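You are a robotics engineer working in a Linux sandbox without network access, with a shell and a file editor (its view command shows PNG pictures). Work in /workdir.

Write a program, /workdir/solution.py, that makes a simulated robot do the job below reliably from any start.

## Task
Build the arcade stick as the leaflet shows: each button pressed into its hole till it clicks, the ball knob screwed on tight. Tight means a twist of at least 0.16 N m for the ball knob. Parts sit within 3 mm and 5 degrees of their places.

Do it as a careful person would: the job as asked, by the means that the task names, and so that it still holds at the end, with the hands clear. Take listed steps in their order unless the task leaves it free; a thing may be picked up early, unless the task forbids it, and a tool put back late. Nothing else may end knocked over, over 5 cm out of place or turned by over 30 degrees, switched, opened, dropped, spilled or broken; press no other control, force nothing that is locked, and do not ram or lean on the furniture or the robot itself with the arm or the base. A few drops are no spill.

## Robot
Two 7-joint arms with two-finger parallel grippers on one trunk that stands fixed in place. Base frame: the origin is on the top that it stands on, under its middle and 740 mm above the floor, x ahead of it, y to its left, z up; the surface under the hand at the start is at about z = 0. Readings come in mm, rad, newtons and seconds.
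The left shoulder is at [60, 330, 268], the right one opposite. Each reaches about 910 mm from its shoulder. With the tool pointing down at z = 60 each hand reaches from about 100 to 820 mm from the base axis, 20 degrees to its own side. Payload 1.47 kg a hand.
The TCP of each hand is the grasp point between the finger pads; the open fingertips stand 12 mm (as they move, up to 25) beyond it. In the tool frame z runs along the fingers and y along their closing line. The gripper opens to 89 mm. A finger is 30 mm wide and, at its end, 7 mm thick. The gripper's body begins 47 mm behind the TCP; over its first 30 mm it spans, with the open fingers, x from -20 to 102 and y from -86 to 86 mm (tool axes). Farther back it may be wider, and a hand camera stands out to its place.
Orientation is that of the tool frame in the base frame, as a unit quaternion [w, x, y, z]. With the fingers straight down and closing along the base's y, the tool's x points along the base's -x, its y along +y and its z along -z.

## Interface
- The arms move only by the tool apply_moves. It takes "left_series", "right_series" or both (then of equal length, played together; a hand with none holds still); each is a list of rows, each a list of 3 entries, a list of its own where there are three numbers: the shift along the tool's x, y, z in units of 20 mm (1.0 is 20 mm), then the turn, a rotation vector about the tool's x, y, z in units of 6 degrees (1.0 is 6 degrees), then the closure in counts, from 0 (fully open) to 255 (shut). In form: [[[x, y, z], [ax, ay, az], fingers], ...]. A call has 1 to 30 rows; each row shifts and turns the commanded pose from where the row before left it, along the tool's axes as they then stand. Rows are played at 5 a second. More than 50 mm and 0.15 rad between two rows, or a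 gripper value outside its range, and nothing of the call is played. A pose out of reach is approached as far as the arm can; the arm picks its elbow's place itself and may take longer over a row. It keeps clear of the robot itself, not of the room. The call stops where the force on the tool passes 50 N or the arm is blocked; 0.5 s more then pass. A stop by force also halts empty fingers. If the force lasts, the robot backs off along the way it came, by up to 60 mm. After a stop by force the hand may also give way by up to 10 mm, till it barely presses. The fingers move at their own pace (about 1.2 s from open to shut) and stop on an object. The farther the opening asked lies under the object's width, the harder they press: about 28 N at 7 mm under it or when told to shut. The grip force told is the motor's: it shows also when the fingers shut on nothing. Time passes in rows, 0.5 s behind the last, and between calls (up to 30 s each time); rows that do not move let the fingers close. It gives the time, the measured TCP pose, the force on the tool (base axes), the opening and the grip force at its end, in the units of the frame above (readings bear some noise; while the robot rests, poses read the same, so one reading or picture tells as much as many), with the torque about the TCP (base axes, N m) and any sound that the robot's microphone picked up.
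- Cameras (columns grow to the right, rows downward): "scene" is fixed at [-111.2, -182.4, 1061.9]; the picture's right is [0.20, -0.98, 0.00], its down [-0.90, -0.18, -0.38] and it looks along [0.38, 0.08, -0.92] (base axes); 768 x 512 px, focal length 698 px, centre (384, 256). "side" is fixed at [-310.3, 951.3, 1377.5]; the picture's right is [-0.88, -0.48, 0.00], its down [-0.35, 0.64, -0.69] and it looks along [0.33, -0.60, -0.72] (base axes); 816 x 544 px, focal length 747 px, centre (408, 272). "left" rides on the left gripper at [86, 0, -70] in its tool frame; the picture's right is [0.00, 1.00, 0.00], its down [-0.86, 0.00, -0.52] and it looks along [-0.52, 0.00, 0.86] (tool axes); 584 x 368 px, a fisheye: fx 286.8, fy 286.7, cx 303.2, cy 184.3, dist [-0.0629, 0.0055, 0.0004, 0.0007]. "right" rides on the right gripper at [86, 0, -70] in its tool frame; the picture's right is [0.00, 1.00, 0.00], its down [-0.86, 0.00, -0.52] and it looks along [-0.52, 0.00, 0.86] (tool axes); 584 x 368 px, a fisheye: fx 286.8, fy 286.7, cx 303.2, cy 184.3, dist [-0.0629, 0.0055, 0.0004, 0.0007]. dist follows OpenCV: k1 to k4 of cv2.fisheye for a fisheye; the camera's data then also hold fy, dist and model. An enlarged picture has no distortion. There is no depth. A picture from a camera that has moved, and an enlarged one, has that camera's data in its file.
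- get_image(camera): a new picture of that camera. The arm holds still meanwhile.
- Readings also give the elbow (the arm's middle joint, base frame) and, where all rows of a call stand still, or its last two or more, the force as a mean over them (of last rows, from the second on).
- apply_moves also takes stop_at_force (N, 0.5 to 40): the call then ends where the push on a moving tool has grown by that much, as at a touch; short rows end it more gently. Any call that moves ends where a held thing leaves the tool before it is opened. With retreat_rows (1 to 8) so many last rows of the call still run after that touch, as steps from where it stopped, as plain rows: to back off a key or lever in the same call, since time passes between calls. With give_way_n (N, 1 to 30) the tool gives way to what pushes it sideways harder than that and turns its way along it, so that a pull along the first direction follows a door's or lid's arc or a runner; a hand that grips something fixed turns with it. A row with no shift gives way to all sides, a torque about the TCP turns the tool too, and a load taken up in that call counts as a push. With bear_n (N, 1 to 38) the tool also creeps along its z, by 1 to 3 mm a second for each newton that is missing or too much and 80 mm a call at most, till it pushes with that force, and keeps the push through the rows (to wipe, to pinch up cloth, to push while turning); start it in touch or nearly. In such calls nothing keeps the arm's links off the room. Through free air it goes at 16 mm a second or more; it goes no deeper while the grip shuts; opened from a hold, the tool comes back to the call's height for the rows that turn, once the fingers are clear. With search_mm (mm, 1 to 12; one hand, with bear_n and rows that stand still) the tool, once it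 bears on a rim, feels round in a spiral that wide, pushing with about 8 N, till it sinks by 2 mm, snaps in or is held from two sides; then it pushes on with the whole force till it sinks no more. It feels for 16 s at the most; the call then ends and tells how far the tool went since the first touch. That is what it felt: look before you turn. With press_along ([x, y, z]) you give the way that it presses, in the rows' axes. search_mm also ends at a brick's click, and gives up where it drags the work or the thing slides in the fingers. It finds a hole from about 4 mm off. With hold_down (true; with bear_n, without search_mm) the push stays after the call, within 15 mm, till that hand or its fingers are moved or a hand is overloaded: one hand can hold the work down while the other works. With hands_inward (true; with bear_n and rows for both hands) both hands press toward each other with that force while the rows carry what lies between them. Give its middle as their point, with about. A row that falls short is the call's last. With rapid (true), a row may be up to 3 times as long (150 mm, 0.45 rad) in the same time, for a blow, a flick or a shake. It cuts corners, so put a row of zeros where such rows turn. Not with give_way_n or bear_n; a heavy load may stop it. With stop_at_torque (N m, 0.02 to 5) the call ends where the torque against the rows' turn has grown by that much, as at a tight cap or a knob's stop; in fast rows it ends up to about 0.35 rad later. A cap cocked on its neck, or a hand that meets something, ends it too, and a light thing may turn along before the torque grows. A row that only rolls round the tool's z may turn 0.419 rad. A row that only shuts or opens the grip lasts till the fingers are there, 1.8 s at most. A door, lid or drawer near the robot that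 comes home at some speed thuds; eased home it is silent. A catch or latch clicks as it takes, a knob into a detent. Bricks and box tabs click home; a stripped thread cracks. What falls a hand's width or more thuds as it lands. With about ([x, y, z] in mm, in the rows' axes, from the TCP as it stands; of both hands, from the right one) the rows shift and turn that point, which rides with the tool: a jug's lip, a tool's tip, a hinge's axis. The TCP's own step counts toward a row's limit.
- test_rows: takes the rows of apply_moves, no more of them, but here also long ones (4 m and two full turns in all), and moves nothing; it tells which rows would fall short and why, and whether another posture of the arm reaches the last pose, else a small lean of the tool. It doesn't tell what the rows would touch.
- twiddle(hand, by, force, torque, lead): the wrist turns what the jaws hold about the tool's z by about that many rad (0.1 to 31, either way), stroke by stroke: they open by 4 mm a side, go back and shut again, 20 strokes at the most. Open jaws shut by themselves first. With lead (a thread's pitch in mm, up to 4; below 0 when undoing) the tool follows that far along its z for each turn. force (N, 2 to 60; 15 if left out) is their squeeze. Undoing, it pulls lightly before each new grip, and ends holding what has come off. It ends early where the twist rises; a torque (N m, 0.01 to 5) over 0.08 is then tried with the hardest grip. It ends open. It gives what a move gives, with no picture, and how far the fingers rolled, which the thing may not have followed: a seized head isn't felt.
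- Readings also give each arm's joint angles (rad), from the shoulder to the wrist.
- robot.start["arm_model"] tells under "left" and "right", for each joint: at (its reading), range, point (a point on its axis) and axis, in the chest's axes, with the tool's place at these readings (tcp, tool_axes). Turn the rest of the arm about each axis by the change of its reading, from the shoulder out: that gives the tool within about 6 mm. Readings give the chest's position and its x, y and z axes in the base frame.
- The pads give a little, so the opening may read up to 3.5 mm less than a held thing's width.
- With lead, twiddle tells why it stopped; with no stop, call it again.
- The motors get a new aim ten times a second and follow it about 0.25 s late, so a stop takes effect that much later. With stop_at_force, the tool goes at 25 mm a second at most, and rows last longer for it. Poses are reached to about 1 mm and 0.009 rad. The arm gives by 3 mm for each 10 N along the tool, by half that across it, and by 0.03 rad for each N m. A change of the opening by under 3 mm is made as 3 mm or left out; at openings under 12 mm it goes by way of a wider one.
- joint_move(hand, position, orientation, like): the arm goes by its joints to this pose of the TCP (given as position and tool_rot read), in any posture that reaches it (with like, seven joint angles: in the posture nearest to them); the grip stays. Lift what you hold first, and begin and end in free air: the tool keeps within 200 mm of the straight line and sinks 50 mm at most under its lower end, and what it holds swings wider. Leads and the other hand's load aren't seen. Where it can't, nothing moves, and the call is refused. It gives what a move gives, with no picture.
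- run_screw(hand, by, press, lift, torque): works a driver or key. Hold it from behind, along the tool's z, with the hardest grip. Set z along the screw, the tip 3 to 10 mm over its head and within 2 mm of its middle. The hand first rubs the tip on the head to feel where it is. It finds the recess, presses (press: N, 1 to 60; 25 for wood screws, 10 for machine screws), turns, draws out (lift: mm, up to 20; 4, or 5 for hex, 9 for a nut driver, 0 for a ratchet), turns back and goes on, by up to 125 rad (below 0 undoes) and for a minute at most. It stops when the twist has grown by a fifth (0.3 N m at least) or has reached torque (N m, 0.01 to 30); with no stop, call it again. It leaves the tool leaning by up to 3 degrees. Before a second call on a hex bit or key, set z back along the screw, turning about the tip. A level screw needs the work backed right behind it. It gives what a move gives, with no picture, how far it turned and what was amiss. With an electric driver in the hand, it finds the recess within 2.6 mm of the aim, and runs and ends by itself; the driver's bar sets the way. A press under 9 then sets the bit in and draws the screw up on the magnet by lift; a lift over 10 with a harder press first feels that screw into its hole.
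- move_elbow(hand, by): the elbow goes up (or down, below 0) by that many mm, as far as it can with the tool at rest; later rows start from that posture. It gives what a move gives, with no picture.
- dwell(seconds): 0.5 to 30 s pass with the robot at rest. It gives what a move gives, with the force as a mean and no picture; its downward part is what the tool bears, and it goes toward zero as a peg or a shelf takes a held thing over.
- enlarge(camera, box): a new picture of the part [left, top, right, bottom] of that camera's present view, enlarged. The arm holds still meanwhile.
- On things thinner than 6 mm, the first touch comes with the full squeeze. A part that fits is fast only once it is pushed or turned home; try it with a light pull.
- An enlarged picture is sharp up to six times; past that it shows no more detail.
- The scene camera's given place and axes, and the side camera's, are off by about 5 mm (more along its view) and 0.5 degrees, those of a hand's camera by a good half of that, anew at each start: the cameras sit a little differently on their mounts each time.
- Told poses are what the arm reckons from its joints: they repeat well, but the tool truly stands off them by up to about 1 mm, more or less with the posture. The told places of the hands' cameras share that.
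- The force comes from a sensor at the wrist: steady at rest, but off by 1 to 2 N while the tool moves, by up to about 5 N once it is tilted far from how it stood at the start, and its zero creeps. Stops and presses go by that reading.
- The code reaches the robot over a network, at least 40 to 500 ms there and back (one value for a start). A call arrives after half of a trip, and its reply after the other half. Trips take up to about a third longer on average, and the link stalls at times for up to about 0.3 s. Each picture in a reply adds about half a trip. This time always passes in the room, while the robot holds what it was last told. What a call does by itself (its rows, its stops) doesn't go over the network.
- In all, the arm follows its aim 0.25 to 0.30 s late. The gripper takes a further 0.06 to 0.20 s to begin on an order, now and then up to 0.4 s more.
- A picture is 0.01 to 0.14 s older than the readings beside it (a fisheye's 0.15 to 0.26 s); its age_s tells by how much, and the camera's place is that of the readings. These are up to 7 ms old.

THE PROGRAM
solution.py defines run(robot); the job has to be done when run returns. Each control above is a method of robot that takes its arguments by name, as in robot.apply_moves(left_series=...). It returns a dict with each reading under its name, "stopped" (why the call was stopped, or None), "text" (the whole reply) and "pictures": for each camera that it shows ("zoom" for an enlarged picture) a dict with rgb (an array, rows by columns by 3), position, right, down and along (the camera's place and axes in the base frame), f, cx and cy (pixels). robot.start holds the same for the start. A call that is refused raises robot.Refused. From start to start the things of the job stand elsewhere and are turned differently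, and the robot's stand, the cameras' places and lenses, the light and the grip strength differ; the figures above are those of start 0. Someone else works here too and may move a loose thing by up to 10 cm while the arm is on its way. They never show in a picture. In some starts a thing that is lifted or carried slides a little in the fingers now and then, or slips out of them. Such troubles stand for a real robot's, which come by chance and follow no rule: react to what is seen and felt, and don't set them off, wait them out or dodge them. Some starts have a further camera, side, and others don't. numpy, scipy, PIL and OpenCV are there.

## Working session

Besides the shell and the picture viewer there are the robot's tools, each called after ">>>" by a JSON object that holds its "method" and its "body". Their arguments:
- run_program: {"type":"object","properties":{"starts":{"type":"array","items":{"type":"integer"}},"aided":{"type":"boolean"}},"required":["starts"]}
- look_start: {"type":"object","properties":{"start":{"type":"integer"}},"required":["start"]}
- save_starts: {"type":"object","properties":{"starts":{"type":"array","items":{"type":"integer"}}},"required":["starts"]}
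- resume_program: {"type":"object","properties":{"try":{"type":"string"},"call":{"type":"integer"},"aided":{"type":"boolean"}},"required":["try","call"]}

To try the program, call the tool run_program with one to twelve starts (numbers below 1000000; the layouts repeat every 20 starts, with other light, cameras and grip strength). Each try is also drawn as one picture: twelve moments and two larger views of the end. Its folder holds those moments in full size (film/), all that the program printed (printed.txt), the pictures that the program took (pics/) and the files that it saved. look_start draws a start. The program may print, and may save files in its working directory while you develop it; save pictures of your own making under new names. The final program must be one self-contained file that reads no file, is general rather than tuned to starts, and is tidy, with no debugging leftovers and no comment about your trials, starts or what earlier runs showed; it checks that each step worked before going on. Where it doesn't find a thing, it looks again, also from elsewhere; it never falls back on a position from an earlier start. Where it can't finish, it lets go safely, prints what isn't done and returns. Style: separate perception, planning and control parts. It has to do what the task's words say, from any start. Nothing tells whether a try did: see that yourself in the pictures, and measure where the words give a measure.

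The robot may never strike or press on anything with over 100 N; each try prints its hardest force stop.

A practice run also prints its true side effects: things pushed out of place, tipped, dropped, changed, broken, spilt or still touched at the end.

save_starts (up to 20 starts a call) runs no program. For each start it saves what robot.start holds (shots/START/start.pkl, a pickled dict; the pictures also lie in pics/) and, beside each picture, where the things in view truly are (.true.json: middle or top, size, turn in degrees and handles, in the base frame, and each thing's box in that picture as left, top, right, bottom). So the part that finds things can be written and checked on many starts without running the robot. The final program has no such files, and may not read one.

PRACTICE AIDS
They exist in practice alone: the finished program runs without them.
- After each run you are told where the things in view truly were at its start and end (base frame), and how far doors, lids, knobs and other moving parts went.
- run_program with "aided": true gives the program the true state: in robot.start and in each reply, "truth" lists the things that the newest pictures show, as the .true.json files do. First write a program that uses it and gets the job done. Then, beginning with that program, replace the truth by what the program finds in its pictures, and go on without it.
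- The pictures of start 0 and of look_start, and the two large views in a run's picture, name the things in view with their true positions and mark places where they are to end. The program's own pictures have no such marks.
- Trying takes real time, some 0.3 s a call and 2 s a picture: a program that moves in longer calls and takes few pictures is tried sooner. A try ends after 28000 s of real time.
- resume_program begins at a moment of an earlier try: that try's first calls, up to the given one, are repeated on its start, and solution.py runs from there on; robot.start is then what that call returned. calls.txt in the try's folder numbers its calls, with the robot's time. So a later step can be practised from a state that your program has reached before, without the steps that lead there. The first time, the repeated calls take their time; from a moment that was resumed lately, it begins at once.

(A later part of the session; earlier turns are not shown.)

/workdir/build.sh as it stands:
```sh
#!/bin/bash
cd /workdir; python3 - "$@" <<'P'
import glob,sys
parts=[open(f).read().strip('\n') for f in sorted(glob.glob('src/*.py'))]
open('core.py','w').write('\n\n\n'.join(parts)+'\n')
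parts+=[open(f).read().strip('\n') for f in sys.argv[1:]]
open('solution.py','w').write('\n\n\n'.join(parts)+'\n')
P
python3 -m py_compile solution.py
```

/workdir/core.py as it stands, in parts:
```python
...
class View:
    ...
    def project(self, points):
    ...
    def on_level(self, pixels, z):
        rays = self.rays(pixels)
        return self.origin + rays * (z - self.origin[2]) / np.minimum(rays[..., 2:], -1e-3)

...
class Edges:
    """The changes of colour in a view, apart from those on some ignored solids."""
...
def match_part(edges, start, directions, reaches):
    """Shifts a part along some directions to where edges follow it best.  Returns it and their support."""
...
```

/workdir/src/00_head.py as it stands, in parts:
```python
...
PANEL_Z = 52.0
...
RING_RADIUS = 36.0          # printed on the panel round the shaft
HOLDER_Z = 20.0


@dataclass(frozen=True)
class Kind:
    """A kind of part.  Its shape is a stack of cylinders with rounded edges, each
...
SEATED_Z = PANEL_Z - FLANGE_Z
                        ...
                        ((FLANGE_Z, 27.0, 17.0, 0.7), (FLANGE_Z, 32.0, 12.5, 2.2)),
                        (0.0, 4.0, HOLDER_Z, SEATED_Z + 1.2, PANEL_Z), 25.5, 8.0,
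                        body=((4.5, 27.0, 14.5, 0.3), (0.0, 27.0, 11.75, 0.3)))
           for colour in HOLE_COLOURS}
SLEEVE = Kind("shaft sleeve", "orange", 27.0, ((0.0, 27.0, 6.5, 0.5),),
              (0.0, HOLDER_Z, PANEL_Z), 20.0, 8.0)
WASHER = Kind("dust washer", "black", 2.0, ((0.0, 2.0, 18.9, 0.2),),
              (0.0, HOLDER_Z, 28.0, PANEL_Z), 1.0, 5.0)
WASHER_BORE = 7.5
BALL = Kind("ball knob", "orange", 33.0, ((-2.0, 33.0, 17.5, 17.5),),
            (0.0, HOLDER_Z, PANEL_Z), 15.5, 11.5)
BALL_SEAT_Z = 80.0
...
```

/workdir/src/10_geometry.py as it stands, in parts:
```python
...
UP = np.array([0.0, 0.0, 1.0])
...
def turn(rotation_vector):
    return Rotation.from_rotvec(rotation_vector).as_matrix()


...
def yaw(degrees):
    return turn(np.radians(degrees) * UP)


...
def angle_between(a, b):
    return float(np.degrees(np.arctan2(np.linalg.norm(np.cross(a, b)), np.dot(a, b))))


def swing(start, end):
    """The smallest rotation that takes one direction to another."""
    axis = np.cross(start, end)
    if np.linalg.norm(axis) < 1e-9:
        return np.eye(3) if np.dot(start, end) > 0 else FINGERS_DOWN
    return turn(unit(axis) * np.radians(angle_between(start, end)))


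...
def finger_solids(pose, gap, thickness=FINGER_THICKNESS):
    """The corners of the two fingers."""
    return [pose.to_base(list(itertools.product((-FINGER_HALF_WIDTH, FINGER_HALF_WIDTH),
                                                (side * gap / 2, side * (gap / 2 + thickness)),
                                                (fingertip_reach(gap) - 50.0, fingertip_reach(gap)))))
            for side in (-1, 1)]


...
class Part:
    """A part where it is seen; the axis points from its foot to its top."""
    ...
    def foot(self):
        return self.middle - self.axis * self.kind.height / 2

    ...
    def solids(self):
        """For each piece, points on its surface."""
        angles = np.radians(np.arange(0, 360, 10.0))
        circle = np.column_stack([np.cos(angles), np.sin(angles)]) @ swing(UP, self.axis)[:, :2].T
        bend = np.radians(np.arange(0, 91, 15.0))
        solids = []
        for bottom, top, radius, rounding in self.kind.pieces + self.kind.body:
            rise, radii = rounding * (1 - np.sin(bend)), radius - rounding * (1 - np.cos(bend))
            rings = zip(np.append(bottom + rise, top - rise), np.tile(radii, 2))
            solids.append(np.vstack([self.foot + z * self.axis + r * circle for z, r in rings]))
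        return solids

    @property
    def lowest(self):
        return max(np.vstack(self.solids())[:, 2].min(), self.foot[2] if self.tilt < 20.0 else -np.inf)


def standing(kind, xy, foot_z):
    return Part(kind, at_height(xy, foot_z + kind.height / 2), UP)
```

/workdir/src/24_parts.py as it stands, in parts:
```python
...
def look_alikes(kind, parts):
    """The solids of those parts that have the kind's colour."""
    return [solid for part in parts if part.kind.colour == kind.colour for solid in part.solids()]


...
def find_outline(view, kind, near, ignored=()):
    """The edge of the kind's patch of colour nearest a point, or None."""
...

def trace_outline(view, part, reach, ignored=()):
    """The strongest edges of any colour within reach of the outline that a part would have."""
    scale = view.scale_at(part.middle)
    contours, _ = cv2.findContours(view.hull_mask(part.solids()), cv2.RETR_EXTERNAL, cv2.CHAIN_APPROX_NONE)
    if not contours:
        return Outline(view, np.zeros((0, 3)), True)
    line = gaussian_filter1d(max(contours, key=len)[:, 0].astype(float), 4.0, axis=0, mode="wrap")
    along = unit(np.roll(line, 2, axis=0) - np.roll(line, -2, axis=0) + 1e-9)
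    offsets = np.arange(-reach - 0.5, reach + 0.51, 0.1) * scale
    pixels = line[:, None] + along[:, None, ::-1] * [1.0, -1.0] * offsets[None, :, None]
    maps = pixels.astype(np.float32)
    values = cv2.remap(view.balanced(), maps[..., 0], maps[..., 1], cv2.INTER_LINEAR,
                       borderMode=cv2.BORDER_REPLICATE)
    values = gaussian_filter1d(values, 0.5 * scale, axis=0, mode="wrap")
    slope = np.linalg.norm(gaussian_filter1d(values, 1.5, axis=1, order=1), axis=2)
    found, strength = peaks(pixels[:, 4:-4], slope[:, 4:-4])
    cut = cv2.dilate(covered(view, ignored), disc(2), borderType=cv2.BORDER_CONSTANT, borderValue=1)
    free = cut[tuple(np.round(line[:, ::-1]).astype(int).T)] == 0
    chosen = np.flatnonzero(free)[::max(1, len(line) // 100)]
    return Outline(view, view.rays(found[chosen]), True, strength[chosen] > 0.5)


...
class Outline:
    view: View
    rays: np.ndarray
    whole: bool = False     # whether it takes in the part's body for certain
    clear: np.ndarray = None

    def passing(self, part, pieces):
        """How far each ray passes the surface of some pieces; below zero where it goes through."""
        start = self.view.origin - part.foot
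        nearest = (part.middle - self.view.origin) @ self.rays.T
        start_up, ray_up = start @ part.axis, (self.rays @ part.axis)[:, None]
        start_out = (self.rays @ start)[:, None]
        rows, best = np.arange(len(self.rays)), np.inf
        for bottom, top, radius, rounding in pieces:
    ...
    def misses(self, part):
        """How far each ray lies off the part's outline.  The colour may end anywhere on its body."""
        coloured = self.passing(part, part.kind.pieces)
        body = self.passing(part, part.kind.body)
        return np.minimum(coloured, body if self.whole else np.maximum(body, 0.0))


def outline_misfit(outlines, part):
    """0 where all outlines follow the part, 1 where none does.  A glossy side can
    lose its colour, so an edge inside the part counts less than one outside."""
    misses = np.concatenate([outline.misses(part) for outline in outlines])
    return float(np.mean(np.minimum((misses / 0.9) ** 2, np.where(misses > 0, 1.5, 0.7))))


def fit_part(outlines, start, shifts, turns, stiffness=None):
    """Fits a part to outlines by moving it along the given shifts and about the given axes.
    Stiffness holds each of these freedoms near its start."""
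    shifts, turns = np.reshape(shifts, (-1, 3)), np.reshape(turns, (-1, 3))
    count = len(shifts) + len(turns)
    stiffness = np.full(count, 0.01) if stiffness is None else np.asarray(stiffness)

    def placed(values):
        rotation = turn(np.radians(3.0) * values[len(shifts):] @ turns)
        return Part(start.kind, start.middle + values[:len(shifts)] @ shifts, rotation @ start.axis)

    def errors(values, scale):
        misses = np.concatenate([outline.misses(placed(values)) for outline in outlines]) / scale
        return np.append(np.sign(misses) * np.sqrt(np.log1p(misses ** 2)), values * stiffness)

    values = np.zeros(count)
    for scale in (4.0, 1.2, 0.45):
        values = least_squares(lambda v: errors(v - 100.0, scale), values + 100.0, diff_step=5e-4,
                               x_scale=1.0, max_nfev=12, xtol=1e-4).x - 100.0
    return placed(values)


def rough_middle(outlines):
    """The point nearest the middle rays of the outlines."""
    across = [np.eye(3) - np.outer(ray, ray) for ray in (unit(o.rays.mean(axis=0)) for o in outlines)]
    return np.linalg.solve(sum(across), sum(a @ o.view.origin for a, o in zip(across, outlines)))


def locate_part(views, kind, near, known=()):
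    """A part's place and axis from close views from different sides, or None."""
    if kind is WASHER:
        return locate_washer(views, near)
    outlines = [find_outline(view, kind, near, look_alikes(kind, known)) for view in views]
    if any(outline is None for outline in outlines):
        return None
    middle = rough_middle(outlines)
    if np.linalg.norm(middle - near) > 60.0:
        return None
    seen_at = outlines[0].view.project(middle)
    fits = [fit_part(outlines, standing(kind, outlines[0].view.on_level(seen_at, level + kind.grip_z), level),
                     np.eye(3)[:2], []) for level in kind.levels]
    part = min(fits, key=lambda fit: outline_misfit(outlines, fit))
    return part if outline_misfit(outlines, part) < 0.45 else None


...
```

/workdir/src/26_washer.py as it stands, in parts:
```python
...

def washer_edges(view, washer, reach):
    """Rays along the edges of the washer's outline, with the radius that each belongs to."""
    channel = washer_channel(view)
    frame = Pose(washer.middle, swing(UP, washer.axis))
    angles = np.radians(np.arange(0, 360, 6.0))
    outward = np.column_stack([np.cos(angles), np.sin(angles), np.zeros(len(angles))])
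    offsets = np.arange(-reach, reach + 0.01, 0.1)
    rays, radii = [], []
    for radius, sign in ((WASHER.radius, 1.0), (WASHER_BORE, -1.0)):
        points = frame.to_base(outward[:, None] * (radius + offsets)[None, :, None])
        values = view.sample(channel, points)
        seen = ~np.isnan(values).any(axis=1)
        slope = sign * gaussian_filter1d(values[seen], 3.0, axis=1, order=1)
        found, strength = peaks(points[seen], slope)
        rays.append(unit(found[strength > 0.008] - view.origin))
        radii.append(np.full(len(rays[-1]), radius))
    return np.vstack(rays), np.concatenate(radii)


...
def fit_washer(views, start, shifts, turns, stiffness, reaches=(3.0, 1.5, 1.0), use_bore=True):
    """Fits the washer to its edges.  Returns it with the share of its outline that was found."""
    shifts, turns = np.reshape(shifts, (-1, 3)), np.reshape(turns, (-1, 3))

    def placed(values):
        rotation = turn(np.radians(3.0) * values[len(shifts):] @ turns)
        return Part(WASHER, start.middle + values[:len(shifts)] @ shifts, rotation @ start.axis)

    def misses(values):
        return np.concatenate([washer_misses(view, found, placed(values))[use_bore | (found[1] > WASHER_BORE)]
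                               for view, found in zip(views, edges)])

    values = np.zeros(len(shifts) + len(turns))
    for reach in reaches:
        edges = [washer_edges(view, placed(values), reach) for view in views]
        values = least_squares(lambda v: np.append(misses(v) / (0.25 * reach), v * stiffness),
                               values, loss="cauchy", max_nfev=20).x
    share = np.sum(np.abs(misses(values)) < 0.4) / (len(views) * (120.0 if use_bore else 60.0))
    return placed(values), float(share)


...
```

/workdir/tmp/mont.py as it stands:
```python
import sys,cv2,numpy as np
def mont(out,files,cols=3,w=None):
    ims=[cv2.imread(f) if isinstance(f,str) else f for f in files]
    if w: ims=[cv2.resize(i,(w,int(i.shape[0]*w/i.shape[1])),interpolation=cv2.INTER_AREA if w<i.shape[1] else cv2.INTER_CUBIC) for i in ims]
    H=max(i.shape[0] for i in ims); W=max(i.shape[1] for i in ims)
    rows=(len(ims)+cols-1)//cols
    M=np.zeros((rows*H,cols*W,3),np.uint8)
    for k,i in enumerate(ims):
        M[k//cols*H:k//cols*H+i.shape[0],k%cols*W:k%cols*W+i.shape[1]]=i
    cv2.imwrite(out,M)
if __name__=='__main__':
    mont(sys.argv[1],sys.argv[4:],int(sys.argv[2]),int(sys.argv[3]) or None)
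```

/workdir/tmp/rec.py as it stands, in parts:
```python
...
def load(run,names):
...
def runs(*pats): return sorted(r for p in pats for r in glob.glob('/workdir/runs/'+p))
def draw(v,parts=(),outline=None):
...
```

View /workdir/tmp/m1.png

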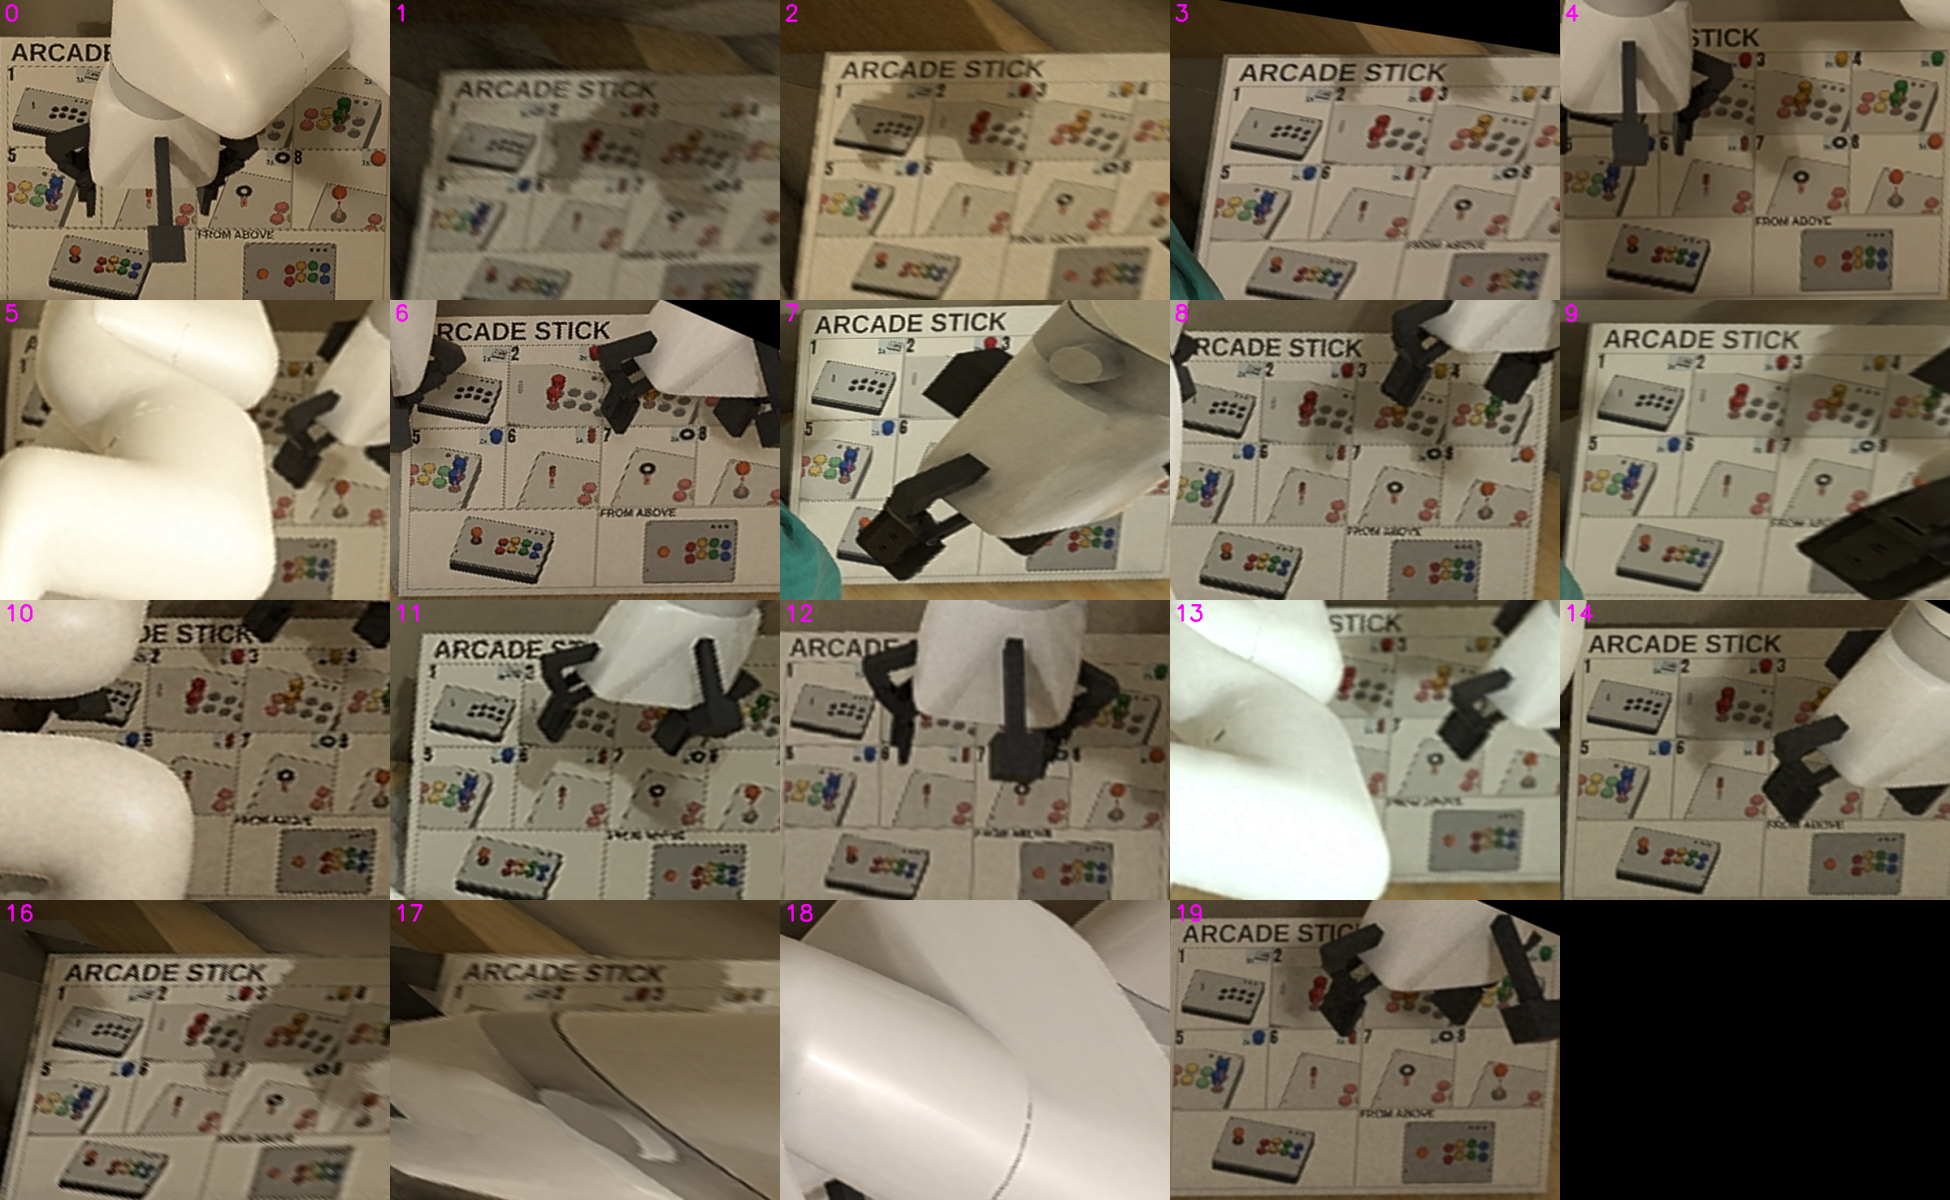

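```bash
cd /workdir && python3 - <<'P'
f='src/00_head.py'; s=open(f).read()
s=s.replace("HOLDER_Z = 20.0\n","HOLDER_Z = 20.0\nSURFACES = (0.0, HOLDER_Z, PANEL_Z)\n")
s=s.replace("(0.0, 4.0, HOLDER_Z, SEATED_Z + 1.2, PANEL_Z), 25.5","SURFACES + (4.0, SEATED_Z + 1.2), 25.5")
s=s.replace("""((0.0, 27.0, 6.5, 0.5),),
              (0.0, HOLDER_Z, PANEL_Z), 20.0, 8.0)""","""((0.0, 27.0, 6.6, 0.5),), SURFACES, 20.0, 8.0)""")
s=s.replace("""((0.0, 2.0, 18.9, 0.2),),
              (0.0, HOLDER_Z, 28.0, PANEL_Z), 1.0, 5.0)""","""((0.0, 2.0, 18.9, 0.2),), SURFACES + (28.0,), 1.0, 5.0)""")
s=s.replace("""((-2.0, 33.0, 17.5, 17.5),),
            (0.0, HOLDER_Z, PANEL_Z), 15.5, 11.5)""","""((-2.0, 33.0, 17.5, 17.5),), SURFACES, 15.5, 11.5)""")
s=s.replace("WASHER_BORE = 7.5\n","")
open(f,'w').write(s)

f='src/10_geometry.py'; s=open(f).read()
s=s.replace('''        """For each piece, points on its surface."""''','''        """For each piece, points on its surface.  What is sunk into a hole is left out."""''')
s=s.replace("""        return solids

    @property
    def lowest(self):
        return max(np.vstack(self.solids())[:, 2].min(), self.foot[2] if self.tilt < 20.0 else -np.inf)
""","""        rims = [z for z in SURFACES if self.tilt < 1.0 and -2.0 < z - self.foot[2] < self.kind.height]
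        return [np.maximum(solid, [-np.inf, -np.inf, min(rims, default=-np.inf)]) for solid in solids]

    @property
    def lowest(self):
        return np.vstack(self.solids())[:, 2].min()
""")
open(f,'w').write(s)

f='src/24_parts.py'; s=open(f).read()
a=s.index("def trace_outline"); b=s.index("@dataclass\nclass Outline")
s=s[:a]+s[b:]
s=s.replace("""    whole: bool = False     # whether it takes in the part's body for certain
    clear: np.ndarray = None
""","")
s=s.replace("np.minimum(coloured, body if self.whole else np.maximum(body, 0.0))","np.minimum(coloured, np.maximum(body, 0.0) if part.tilt < 1.0 else body)")
s=s[:s.index("def locate_part")]
s=s.replace('''def fit_part(outlines, start, shifts, turns, stiffness=None):
    """Fits a part to outlines by moving it along the given shifts and about the given axes.
    Stiffness holds each of these freedoms near its start."""''','''def fit_part(outlines, start, shifts, turns):
    """Fits a part to outlines by moving it along the given shifts and about the given axes."""''')
s=s.replace("""    count = len(shifts) + len(turns)
    stiffness = np.full(count, 0.01) if stiffness is None else np.asarray(stiffness)
""","").replace("values * stiffness)","0.01 * values)").replace("np.zeros(count)","np.zeros(len(shifts) + len(turns))")
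open(f,'w').write(s)

f='src/26_washer.py'; s=open(f).read()
s=s[:s.index("def washer_edges")]
open(f,'w').write(s)
P
cat > src/28_locate.py <<'E'
# =============================================================================
# Perception: where a part is
# =============================================================================

SUPPORTED = 0.45            # the least support of edges for a part to count as seen


def settle_axis(edges, part):
    """Turns and shifts a fallen part to where edges follow it best.  Returns it and their support."""
    best = match_part(edges, part, np.eye(3), (2.8, 2.8, 2.8))
    for degrees in (8.0, 4.0, 4.0, 2.0):
        part = best[0]
        for about in swing(UP, part.axis).T[:2] * np.radians(degrees):
            for sign in (1.0, -1.0):
                turned = Part(part.kind, part.middle, turn(sign * about) @ part.axis)
                best = max(best, match_part(edges, turned, np.eye(3), (0.0, 0.0, 0.0)), key=lambda match: match[1])
    return best


def locate_fallen(outlines, edges, kind):
    """A part that lies or stands on its head, and the support of edges for it."""
    middle = rough_middle(outlines)
    axes = [yaw(heading)[:, 0] for heading in range(0, 360, 60)] + [-UP]
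    fits = [fit_part(outlines, Part(kind, middle, axis), np.eye(3), swing(UP, axis).T[:2]) for axis in axes]
    distinct = []
    for fit in sorted(fits, key=lambda fit: outline_misfit(outlines, fit)):
        if all(angle_between(fit.axis, other.axis) > 25.0 for other in distinct):
            distinct.append(fit)
    return max((settle_axis(edges, fit) for fit in distinct[:3]), key=lambda match: match[1])


def locate_washer(views, near):
    edges = [Edges(view) for view in views]
    matches = [match_part(edges, standing(WASHER, near, level), np.eye(3), (24.0, 24.0, 0.0))
               for level in WASHER.levels]
    return max(matches, key=lambda match: match[1])


def locate_coloured(views, kind, near, known):
    ignored = look_alikes(kind, known)
    outlines = [find_outline(view, kind, near, ignored) for view in views]
    if any(outline is None for outline in outlines) or np.linalg.norm(rough_middle(outlines) - near) > 60.0:
        return None, 0.0
    edges = [Edges(view) for view in views]
    seen_at = views[0].project(rough_middle(outlines))
    fits = [fit_part(outlines, standing(kind, views[0].on_level(seen_at, level + kind.grip_z), level),
                     np.eye(3)[:2], []) for level in kind.levels]
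    upright = min(fits, key=lambda fit: outline_misfit(outlines, fit))
    upright = match_part(edges, upright, np.eye(3), (0.7, 0.7, 0.0))
    if kind is BALL or upright[1] > 0.62:
        return upright
    fallen = locate_fallen(outlines, edges, kind)
    return fallen if fallen[1] > upright[1] + 0.03 else upright


def locate_part(views, kind, near, known):
    """A part's place and axis from close views from different sides, or None."""
    part, support = locate_washer(views, near) if kind is WASHER else locate_coloured(views, kind, near, known)
    return part if support > SUPPORTED else None


def locate_held(view, expected, tool, gap):
    """A part between the fingers, which may have slid along their pads, or None."""
    edges = [Edges(view, finger_solids(tool, gap))]
    _, unmoved = match_part(edges, expected, tool.axes.T, (0.0, 0.0, 0.0))
    slid, support = match_part(edges, expected, tool.axes.T, (12.0, 0.7, 10.0))
    if max(support, unmoved) < SUPPORTED:
        return None
    return slid if support > unmoved + 0.08 else expected
E
./build.sh; cat > tmp/v11.py <<'E'
from rec import *
import time
res={}; ims=[]
for run in runs(*sys.argv[1:]):
    for r in load(run,['locate_part']):
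        views,kind,near,known=r['args']
        key=kind.name.split()[0] if kind.body else kind.name
        T=[t for t in r['truth']['T'] if key in t[0] and 'holder' not in t[0] and 'plug' not in t[0]]
        T=min(T,key=lambda t:np.linalg.norm(np.array(t[1])-near),default=('none',[0,0,0],0))
        t=time.time()
        p,s=locate_washer(views,near) if kind is WASHER else locate_coloured(views,kind,near,known)
        t=time.time()-t
        d=p.middle-T[1] if p else np.zeros(3)
        tilt=p.tilt if p else -1
        if p is None or np.linalg.norm(d)>2.4 or s<.5 or abs(tilt-T[2])>5 or T[2]>5:
            print(r['run'],r['n'],kind.name,near.round(),'true',T[1],T[2],'err',d.round(1),'tilt',round(tilt),round(s,2),round(t,1))
            ims+=[draw(v,[p]) for v in views]
        else: res.setdefault(kind.name+str(round(p.foot[2]/4)*4),[]).append((*d,s,t))
for k,v in sorted(res.items()):
    v=np.array(v); print(k,len(v),'mean',v.mean(axis=0).round(2),'sd',v.std(axis=0).round(2),'min score',v[:,3].min().round(2))
if ims: mont('/workdir/tmp/m1.png',ims[:24],6,300)
E
time python3 tmp/v11.py '015*' '017*' | tail -50
```

```text
Still running in the background as job /tmp/bash_jobs.1000/205ae79808e3 (pid 3406).
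```

```bash
cd /workdir && kill -- -$(cat /tmp/bash_jobs.1000/205ae79808e3/pid); sed -i 's/^import time$/import time,core\nif os.environ.get("NOFALL"): core.locate_fallen=lambda *a:(None,0)/' tmp/v11.py; time NOFALL=1 timeout 500 python3 tmp/v11.py '015*' '017*' | tail -60
```

```text
015_start2 162 yellow button [356. 128.  64.] true [351.0, 132.0, 68.0] 84 err [-0.9 -2.  -1. ] tilt 0 0.21 0.6
015_start2 168 yellow button [355. 131.  64.] true [351.0, 132.0, 68.0] 84 err [-1.5 -4.4 -1.2] tilt 0 0.23 0.6
015_start2 178 yellow button [359. 128.  64.] true [351.0, 132.0, 68.0] 84 err [-1.  -4.2 -1.2] tilt 0 0.24 0.6
015_start2 187 yellow button [356. 128.  64.] true [351.0, 132.0, 68.0] 84 err [-1.4 -2.8 -1.2] tilt 0 0.22 0.6
015_start2 193 yellow button [353. 132.  64.] true [351.0, 132.0, 68.0] 84 err [-1.4 -3.  -1.2] tilt 0 0.21 0.5
015_start2 203 yellow button [358. 129.  64.] true [351.0, 132.0, 68.0] 84 err [-1.2 -4.7 -1.2] tilt 0 0.25 0.7
015_start4 174 green button [214. 340.  26.] true [215.0, 341.0, 20.0] 0 err [-0.3  0.9 -0.6] tilt 0 0.48 0.5
015_start4 329 dust washer [340. 280.  24.] true [337.0, 282.0, 29.0] 0 err [0.1 0.9 0.2] tilt 0 0.45 1.1
015_start4 338 dust washer [338. 283.  24.] true [337.0, 282.0, 29.0] 0 err [ 0.1  1.1 -0.2] tilt 0 0.47 1.1
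015_start4 355 dust washer [339. 282.  24.] true [337.0, 282.0, 29.0] 0 err [0.2 0.9 0.4] tilt 0 0.43 1.1
015_start4 364 dust washer [338. 284.  24.] true [337.0, 282.0, 29.0] 0 err [0.1 0.6 0.8] tilt 0 0.42 1.1
015_start4 373 dust washer [338. 280.  24.] true [337.0, 282.0, 29.0] 0 err [0.2 1.  0.4] tilt 0 0.43 1.0
015_start5 127 yellow button [275. 290.  26.] true [273.0, 291.0, 20.0] 0 err [-0.3  1.4 -2.8] tilt 0 0.44 0.5
015_start5 260 blue button [273. 227.  26.] true [273.0, 229.0, 20.0] 0 err [-0.6  1.9 -2.8] tilt 0 0.38 0.5
015_start6 136 yellow button [275. 291.  26.] true [273.0, 291.0, 20.0] 0 err [-1.1  2.  -2.8] tilt 0 0.43 0.5
015_start6 170 green button [215. 290.  26.] true [215.0, 291.0, 20.0] 0 err [-0.8  1.6 -3.2] tilt 0 0.34 0.5
015_start6 272 blue button [274. 229.  26.] true [273.0, 229.0, 20.0] 0 err [-1.2  2.3 -2.8] tilt 0 0.4 0.5
015_start7 142 yellow button [274. 191.  26.] true [273.0, 191.0, 20.0] 0 err [ 1.  -3.4 24. ] tilt 0 0.17 0.6
017_start10 129 yellow button [273. 339.  26.] true [273.0, 341.0, 20.0] 0 err [-1.1  2.1 -3.8] tilt 0 0.42 0.5
017_start10 162 green button [217. 338.  26.] true [215.0, 341.0, 20.0] 0 err [-1.2 -0.3  0.2] tilt 0 0.48 0.5
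017_start11 143 yellow button [281. 326.  26.] true [280.0, 328.0, 20.0] 0 err [ 0.6  3.  -4.4] tilt 0 0.44 0.5
017_start11 280 blue button [281. 396.  26.] true [280.0, 397.0, 16.0] 0 err [ 0.9 -6.3 18.8] tilt 0 0.13 0.6
017_start11 349 dust washer [343. 263.  24.] true [340.0, 265.0, 29.0] 0 err [0.3 0.7 0.4] tilt 0 0.47 1.1
017_start12 136 yellow button [273. 284.  26.] true [273.0, 284.0, 20.0] 0 err [ 0.7  2.9 -4. ] tilt 0 0.42 0.5
017_start12 289 blue button [274. 221.  26.] true [274.0, 222.0, 20.0] 0 err [-0.3  2.2 -2.8] tilt 0 0.39 0.5
017_start13 155 yellow button [274. 290.  26.] true [273.0, 291.0, 20.0] 0 err [-0.3  1.8 -2.8] tilt 0 0.44 0.5
017_start13 184 green button [216. 289.  26.] true [215.0, 291.0, 20.0] 0 err [-0.1 -0.1  0. ] tilt 0 0.49 0.5
017_start13 281 blue button [273. 228.  26.] true [273.0, 229.0, 20.0] 0 err [-0.2  1.4 -2.8] tilt 0 0.41 0.6
017_start14 139 yellow button [272. 290.  26.] true [273.0, 291.0, 20.0] 0 err [-1.2  2.1 -4.4] tilt 0 0.42 0.7
017_start14 169 green button [213. 290.  26.] true [215.0, 291.0, 20.0] 0 err [-1.1 -0.  -0.4] tilt 0 0.5 0.6
017_start14 269 blue button [271. 227.  26.] true [273.0, 229.0, 20.0] 0 err [-1.5  1.8 -2.8] tilt 0 0.39 0.7
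017_start16 134 yellow button [275. 278.  26.] true [275.0, 279.0, 20.0] 0 err [ 0.5  2.2 -2.8] tilt 0 0.43 0.7
017_start16 259 blue button [247. 349.  26.] true [246.0, 349.0, 16.0] 0 err [ 1.3 -3.1 21.2] tilt 0 0.18 0.7
017_start16 325 dust washer [345. 223.  24.] true [342.0, 224.0, 29.0] 0 err [ 1.3  1.2 -0.2] tilt 0 0.47 1.3
017_start17 142 yellow button [274. 340.  26.] true [273.0, 341.0, 20.0] 0 err [ 0.1  2.6 -3.8] tilt 0 0.44 0.6
017_start17 169 green button [216. 336.  26.] true [215.0, 341.0, 20.0] 0 err [-0.  -0.3  0.6] tilt 0 0.48 0.6
017_start17 271 blue button [274. 277.  26.] true [273.0, 279.0, 20.0] 0 err [-0.3  2.1 -2.8] tilt 0 0.35 0.5
017_start18 133 yellow button [278. 292.  26.] true [276.0, 293.0, 20.0] 0 err [-0.2  1.1 -2.8] tilt 0 0.43 0.6
017_start18 266 blue button [278. 229.  26.] true [278.0, 231.0, 20.0] 0 err [-0.4  1.5 -2.8] tilt 0 0.41 0.6
017_start19 172 green button [214. 290.  26.] true [215.0, 291.0, 20.0] 0 err [-0.6  0.2 -0.2] tilt 0 0.5 0.6
017_start19 271 blue button [273. 227.  26.] true [273.0, 229.0, 20.0] 0 err [-0.9  1.7 -2.8] tilt 0 0.4 0.7
017_start8 134 yellow button [273. 290.  26.] true [273.0, 291.0, 20.0] 0 err [-0.3  3.  -4.4] tilt 0 0.43 0.7
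017_start8 276 blue button [262. 354.  26.] true [262.0, 355.0, 16.0] 0 err [-0.3 -3.1 21.2] tilt 0 0.23 0.8
017_start9 138 yellow button [272. 239.  26.] true [272.0, 241.0, 20.0] 0 err [-0.4  1.4 -2.8] tilt 0 0.42 0.7
ball knob20 10 mean [-0.12 -0.04 -0.    0.72  0.24] sd [0.65 0.42 0.51 0.02 0.03] min score 0.69
blue button0 13 mean [-0.29  0.12 -0.62  0.66  0.59] sd [0.57 0.56 0.51 0.02 0.08] min score 0.63
blue button4 8 mean [-0.05 -0.19 -0.38  0.59  0.5 ] sd [0.6  0.32 0.62 0.03 0.04] min score 0.54
dust washer28 7 mean [-0.24  0.34  0.69  0.56  1.32] sd [0.33 0.43 0.37 0.03 0.16] min score 0.5
green button0 7 mean [-0.35 -0.3  -0.94  0.59  0.57] sd [0.44 0.26 0.28 0.03 0.08] min score 0.56
green button4 19 mean [-0.16  0.17 -0.4   0.54  0.54] sd [0.67 0.37 0.37 0.02 0.07] min score 0.5
red button0 1 mean [-0.84 -0.04 -0.8   0.58  0.55] sd [0. 0. 0. 0. 0.] min score 0.58
red button4 33 mean [-0.22  0.08 -0.42  0.62  0.53] sd [0.55 0.42 0.44 0.03 0.07] min score 0.53
shaft sleeve20 14 mean [-0.19 -0.09  0.04  0.66  0.19] sd [0.64 0.33 0.43 0.01 0.02] min score 0.64
yellow button0 9 mean [-0.41 -0.04 -0.44  0.59  0.55] sd [0.72 0.4  0.44 0.04 0.08] min score 0.52
yellow button4 13 mean [-0.14  0.   -0.68  0.71  0.53] sd [0.49 0.57 0.4  0.01 0.08] min score 0.69
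real	1m44.498s
user	1m41.160s
sys	0m5.865s
```

```bash
cd /workdir && cat > tmp/v12.py <<'E'
from rec import *
ims=[]
for run,n in (('015_start5',127),('015_start6',170),('017_start11',280),('017_start13',281)):
    for r in load(run,['locate_part']):
        if r['n']!=n: continue
        views,kind,near,known=r['args']
        O=[find_outline(v,kind,near,look_alikes(kind,known)) for v in views]
        seen_at = views[0].project(rough_middle(O))
        fits=[fit_part(O, standing(kind, views[0].on_level(seen_at, level + kind.grip_z), level),np.eye(3)[:2], []) for level in kind.levels]
        print([(f.foot.round(1).tolist(),round(outline_misfit(O,f),2)) for f in fits])
        p=min(fits,key=lambda f:outline_misfit(O,f))
        ims+=[draw(v,[p],o)[90:500,90:500] for v,o in zip(views,O)]
mont('/workdir/tmp/m1.png',ims,4,410)
E
python3 tmp/v12.py
```

```text
[([272.7, 293.2, 0.0], 0.27), ([273.9, 286.1, 20.0], 0.44), ([283.8, 273.8, 52.0], 0.73), ([272.7, 291.1, 4.0], 0.29), ([276.1, 281.0, 29.2], 0.55)]
[([214.2, 293.2, 0.0], 0.27), ([216.4, 286.0, 20.0], 0.52), ([218.1, 274.7, 52.0], 0.66), ([214.5, 291.1, 4.0], 0.29), ([216.9, 281.9, 29.2], 0.59)]
[([279.9, 396.8, 0.0], 0.5), ([282.1, 391.8, 20.0], 0.49), ([286.8, 378.8, 52.0], 0.76), ([281.2, 394.5, 4.0], 0.5), ([283.1, 388.0, 29.2], 0.56)]
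[([273.2, 231.0, 0.0], 0.24), ([274.5, 224.2, 20.0], 0.45), ([283.7, 213.3, 52.0], 0.74), ([273.2, 228.8, 4.0], 0.26), ([276.0, 220.2, 29.2], 0.57)]
```

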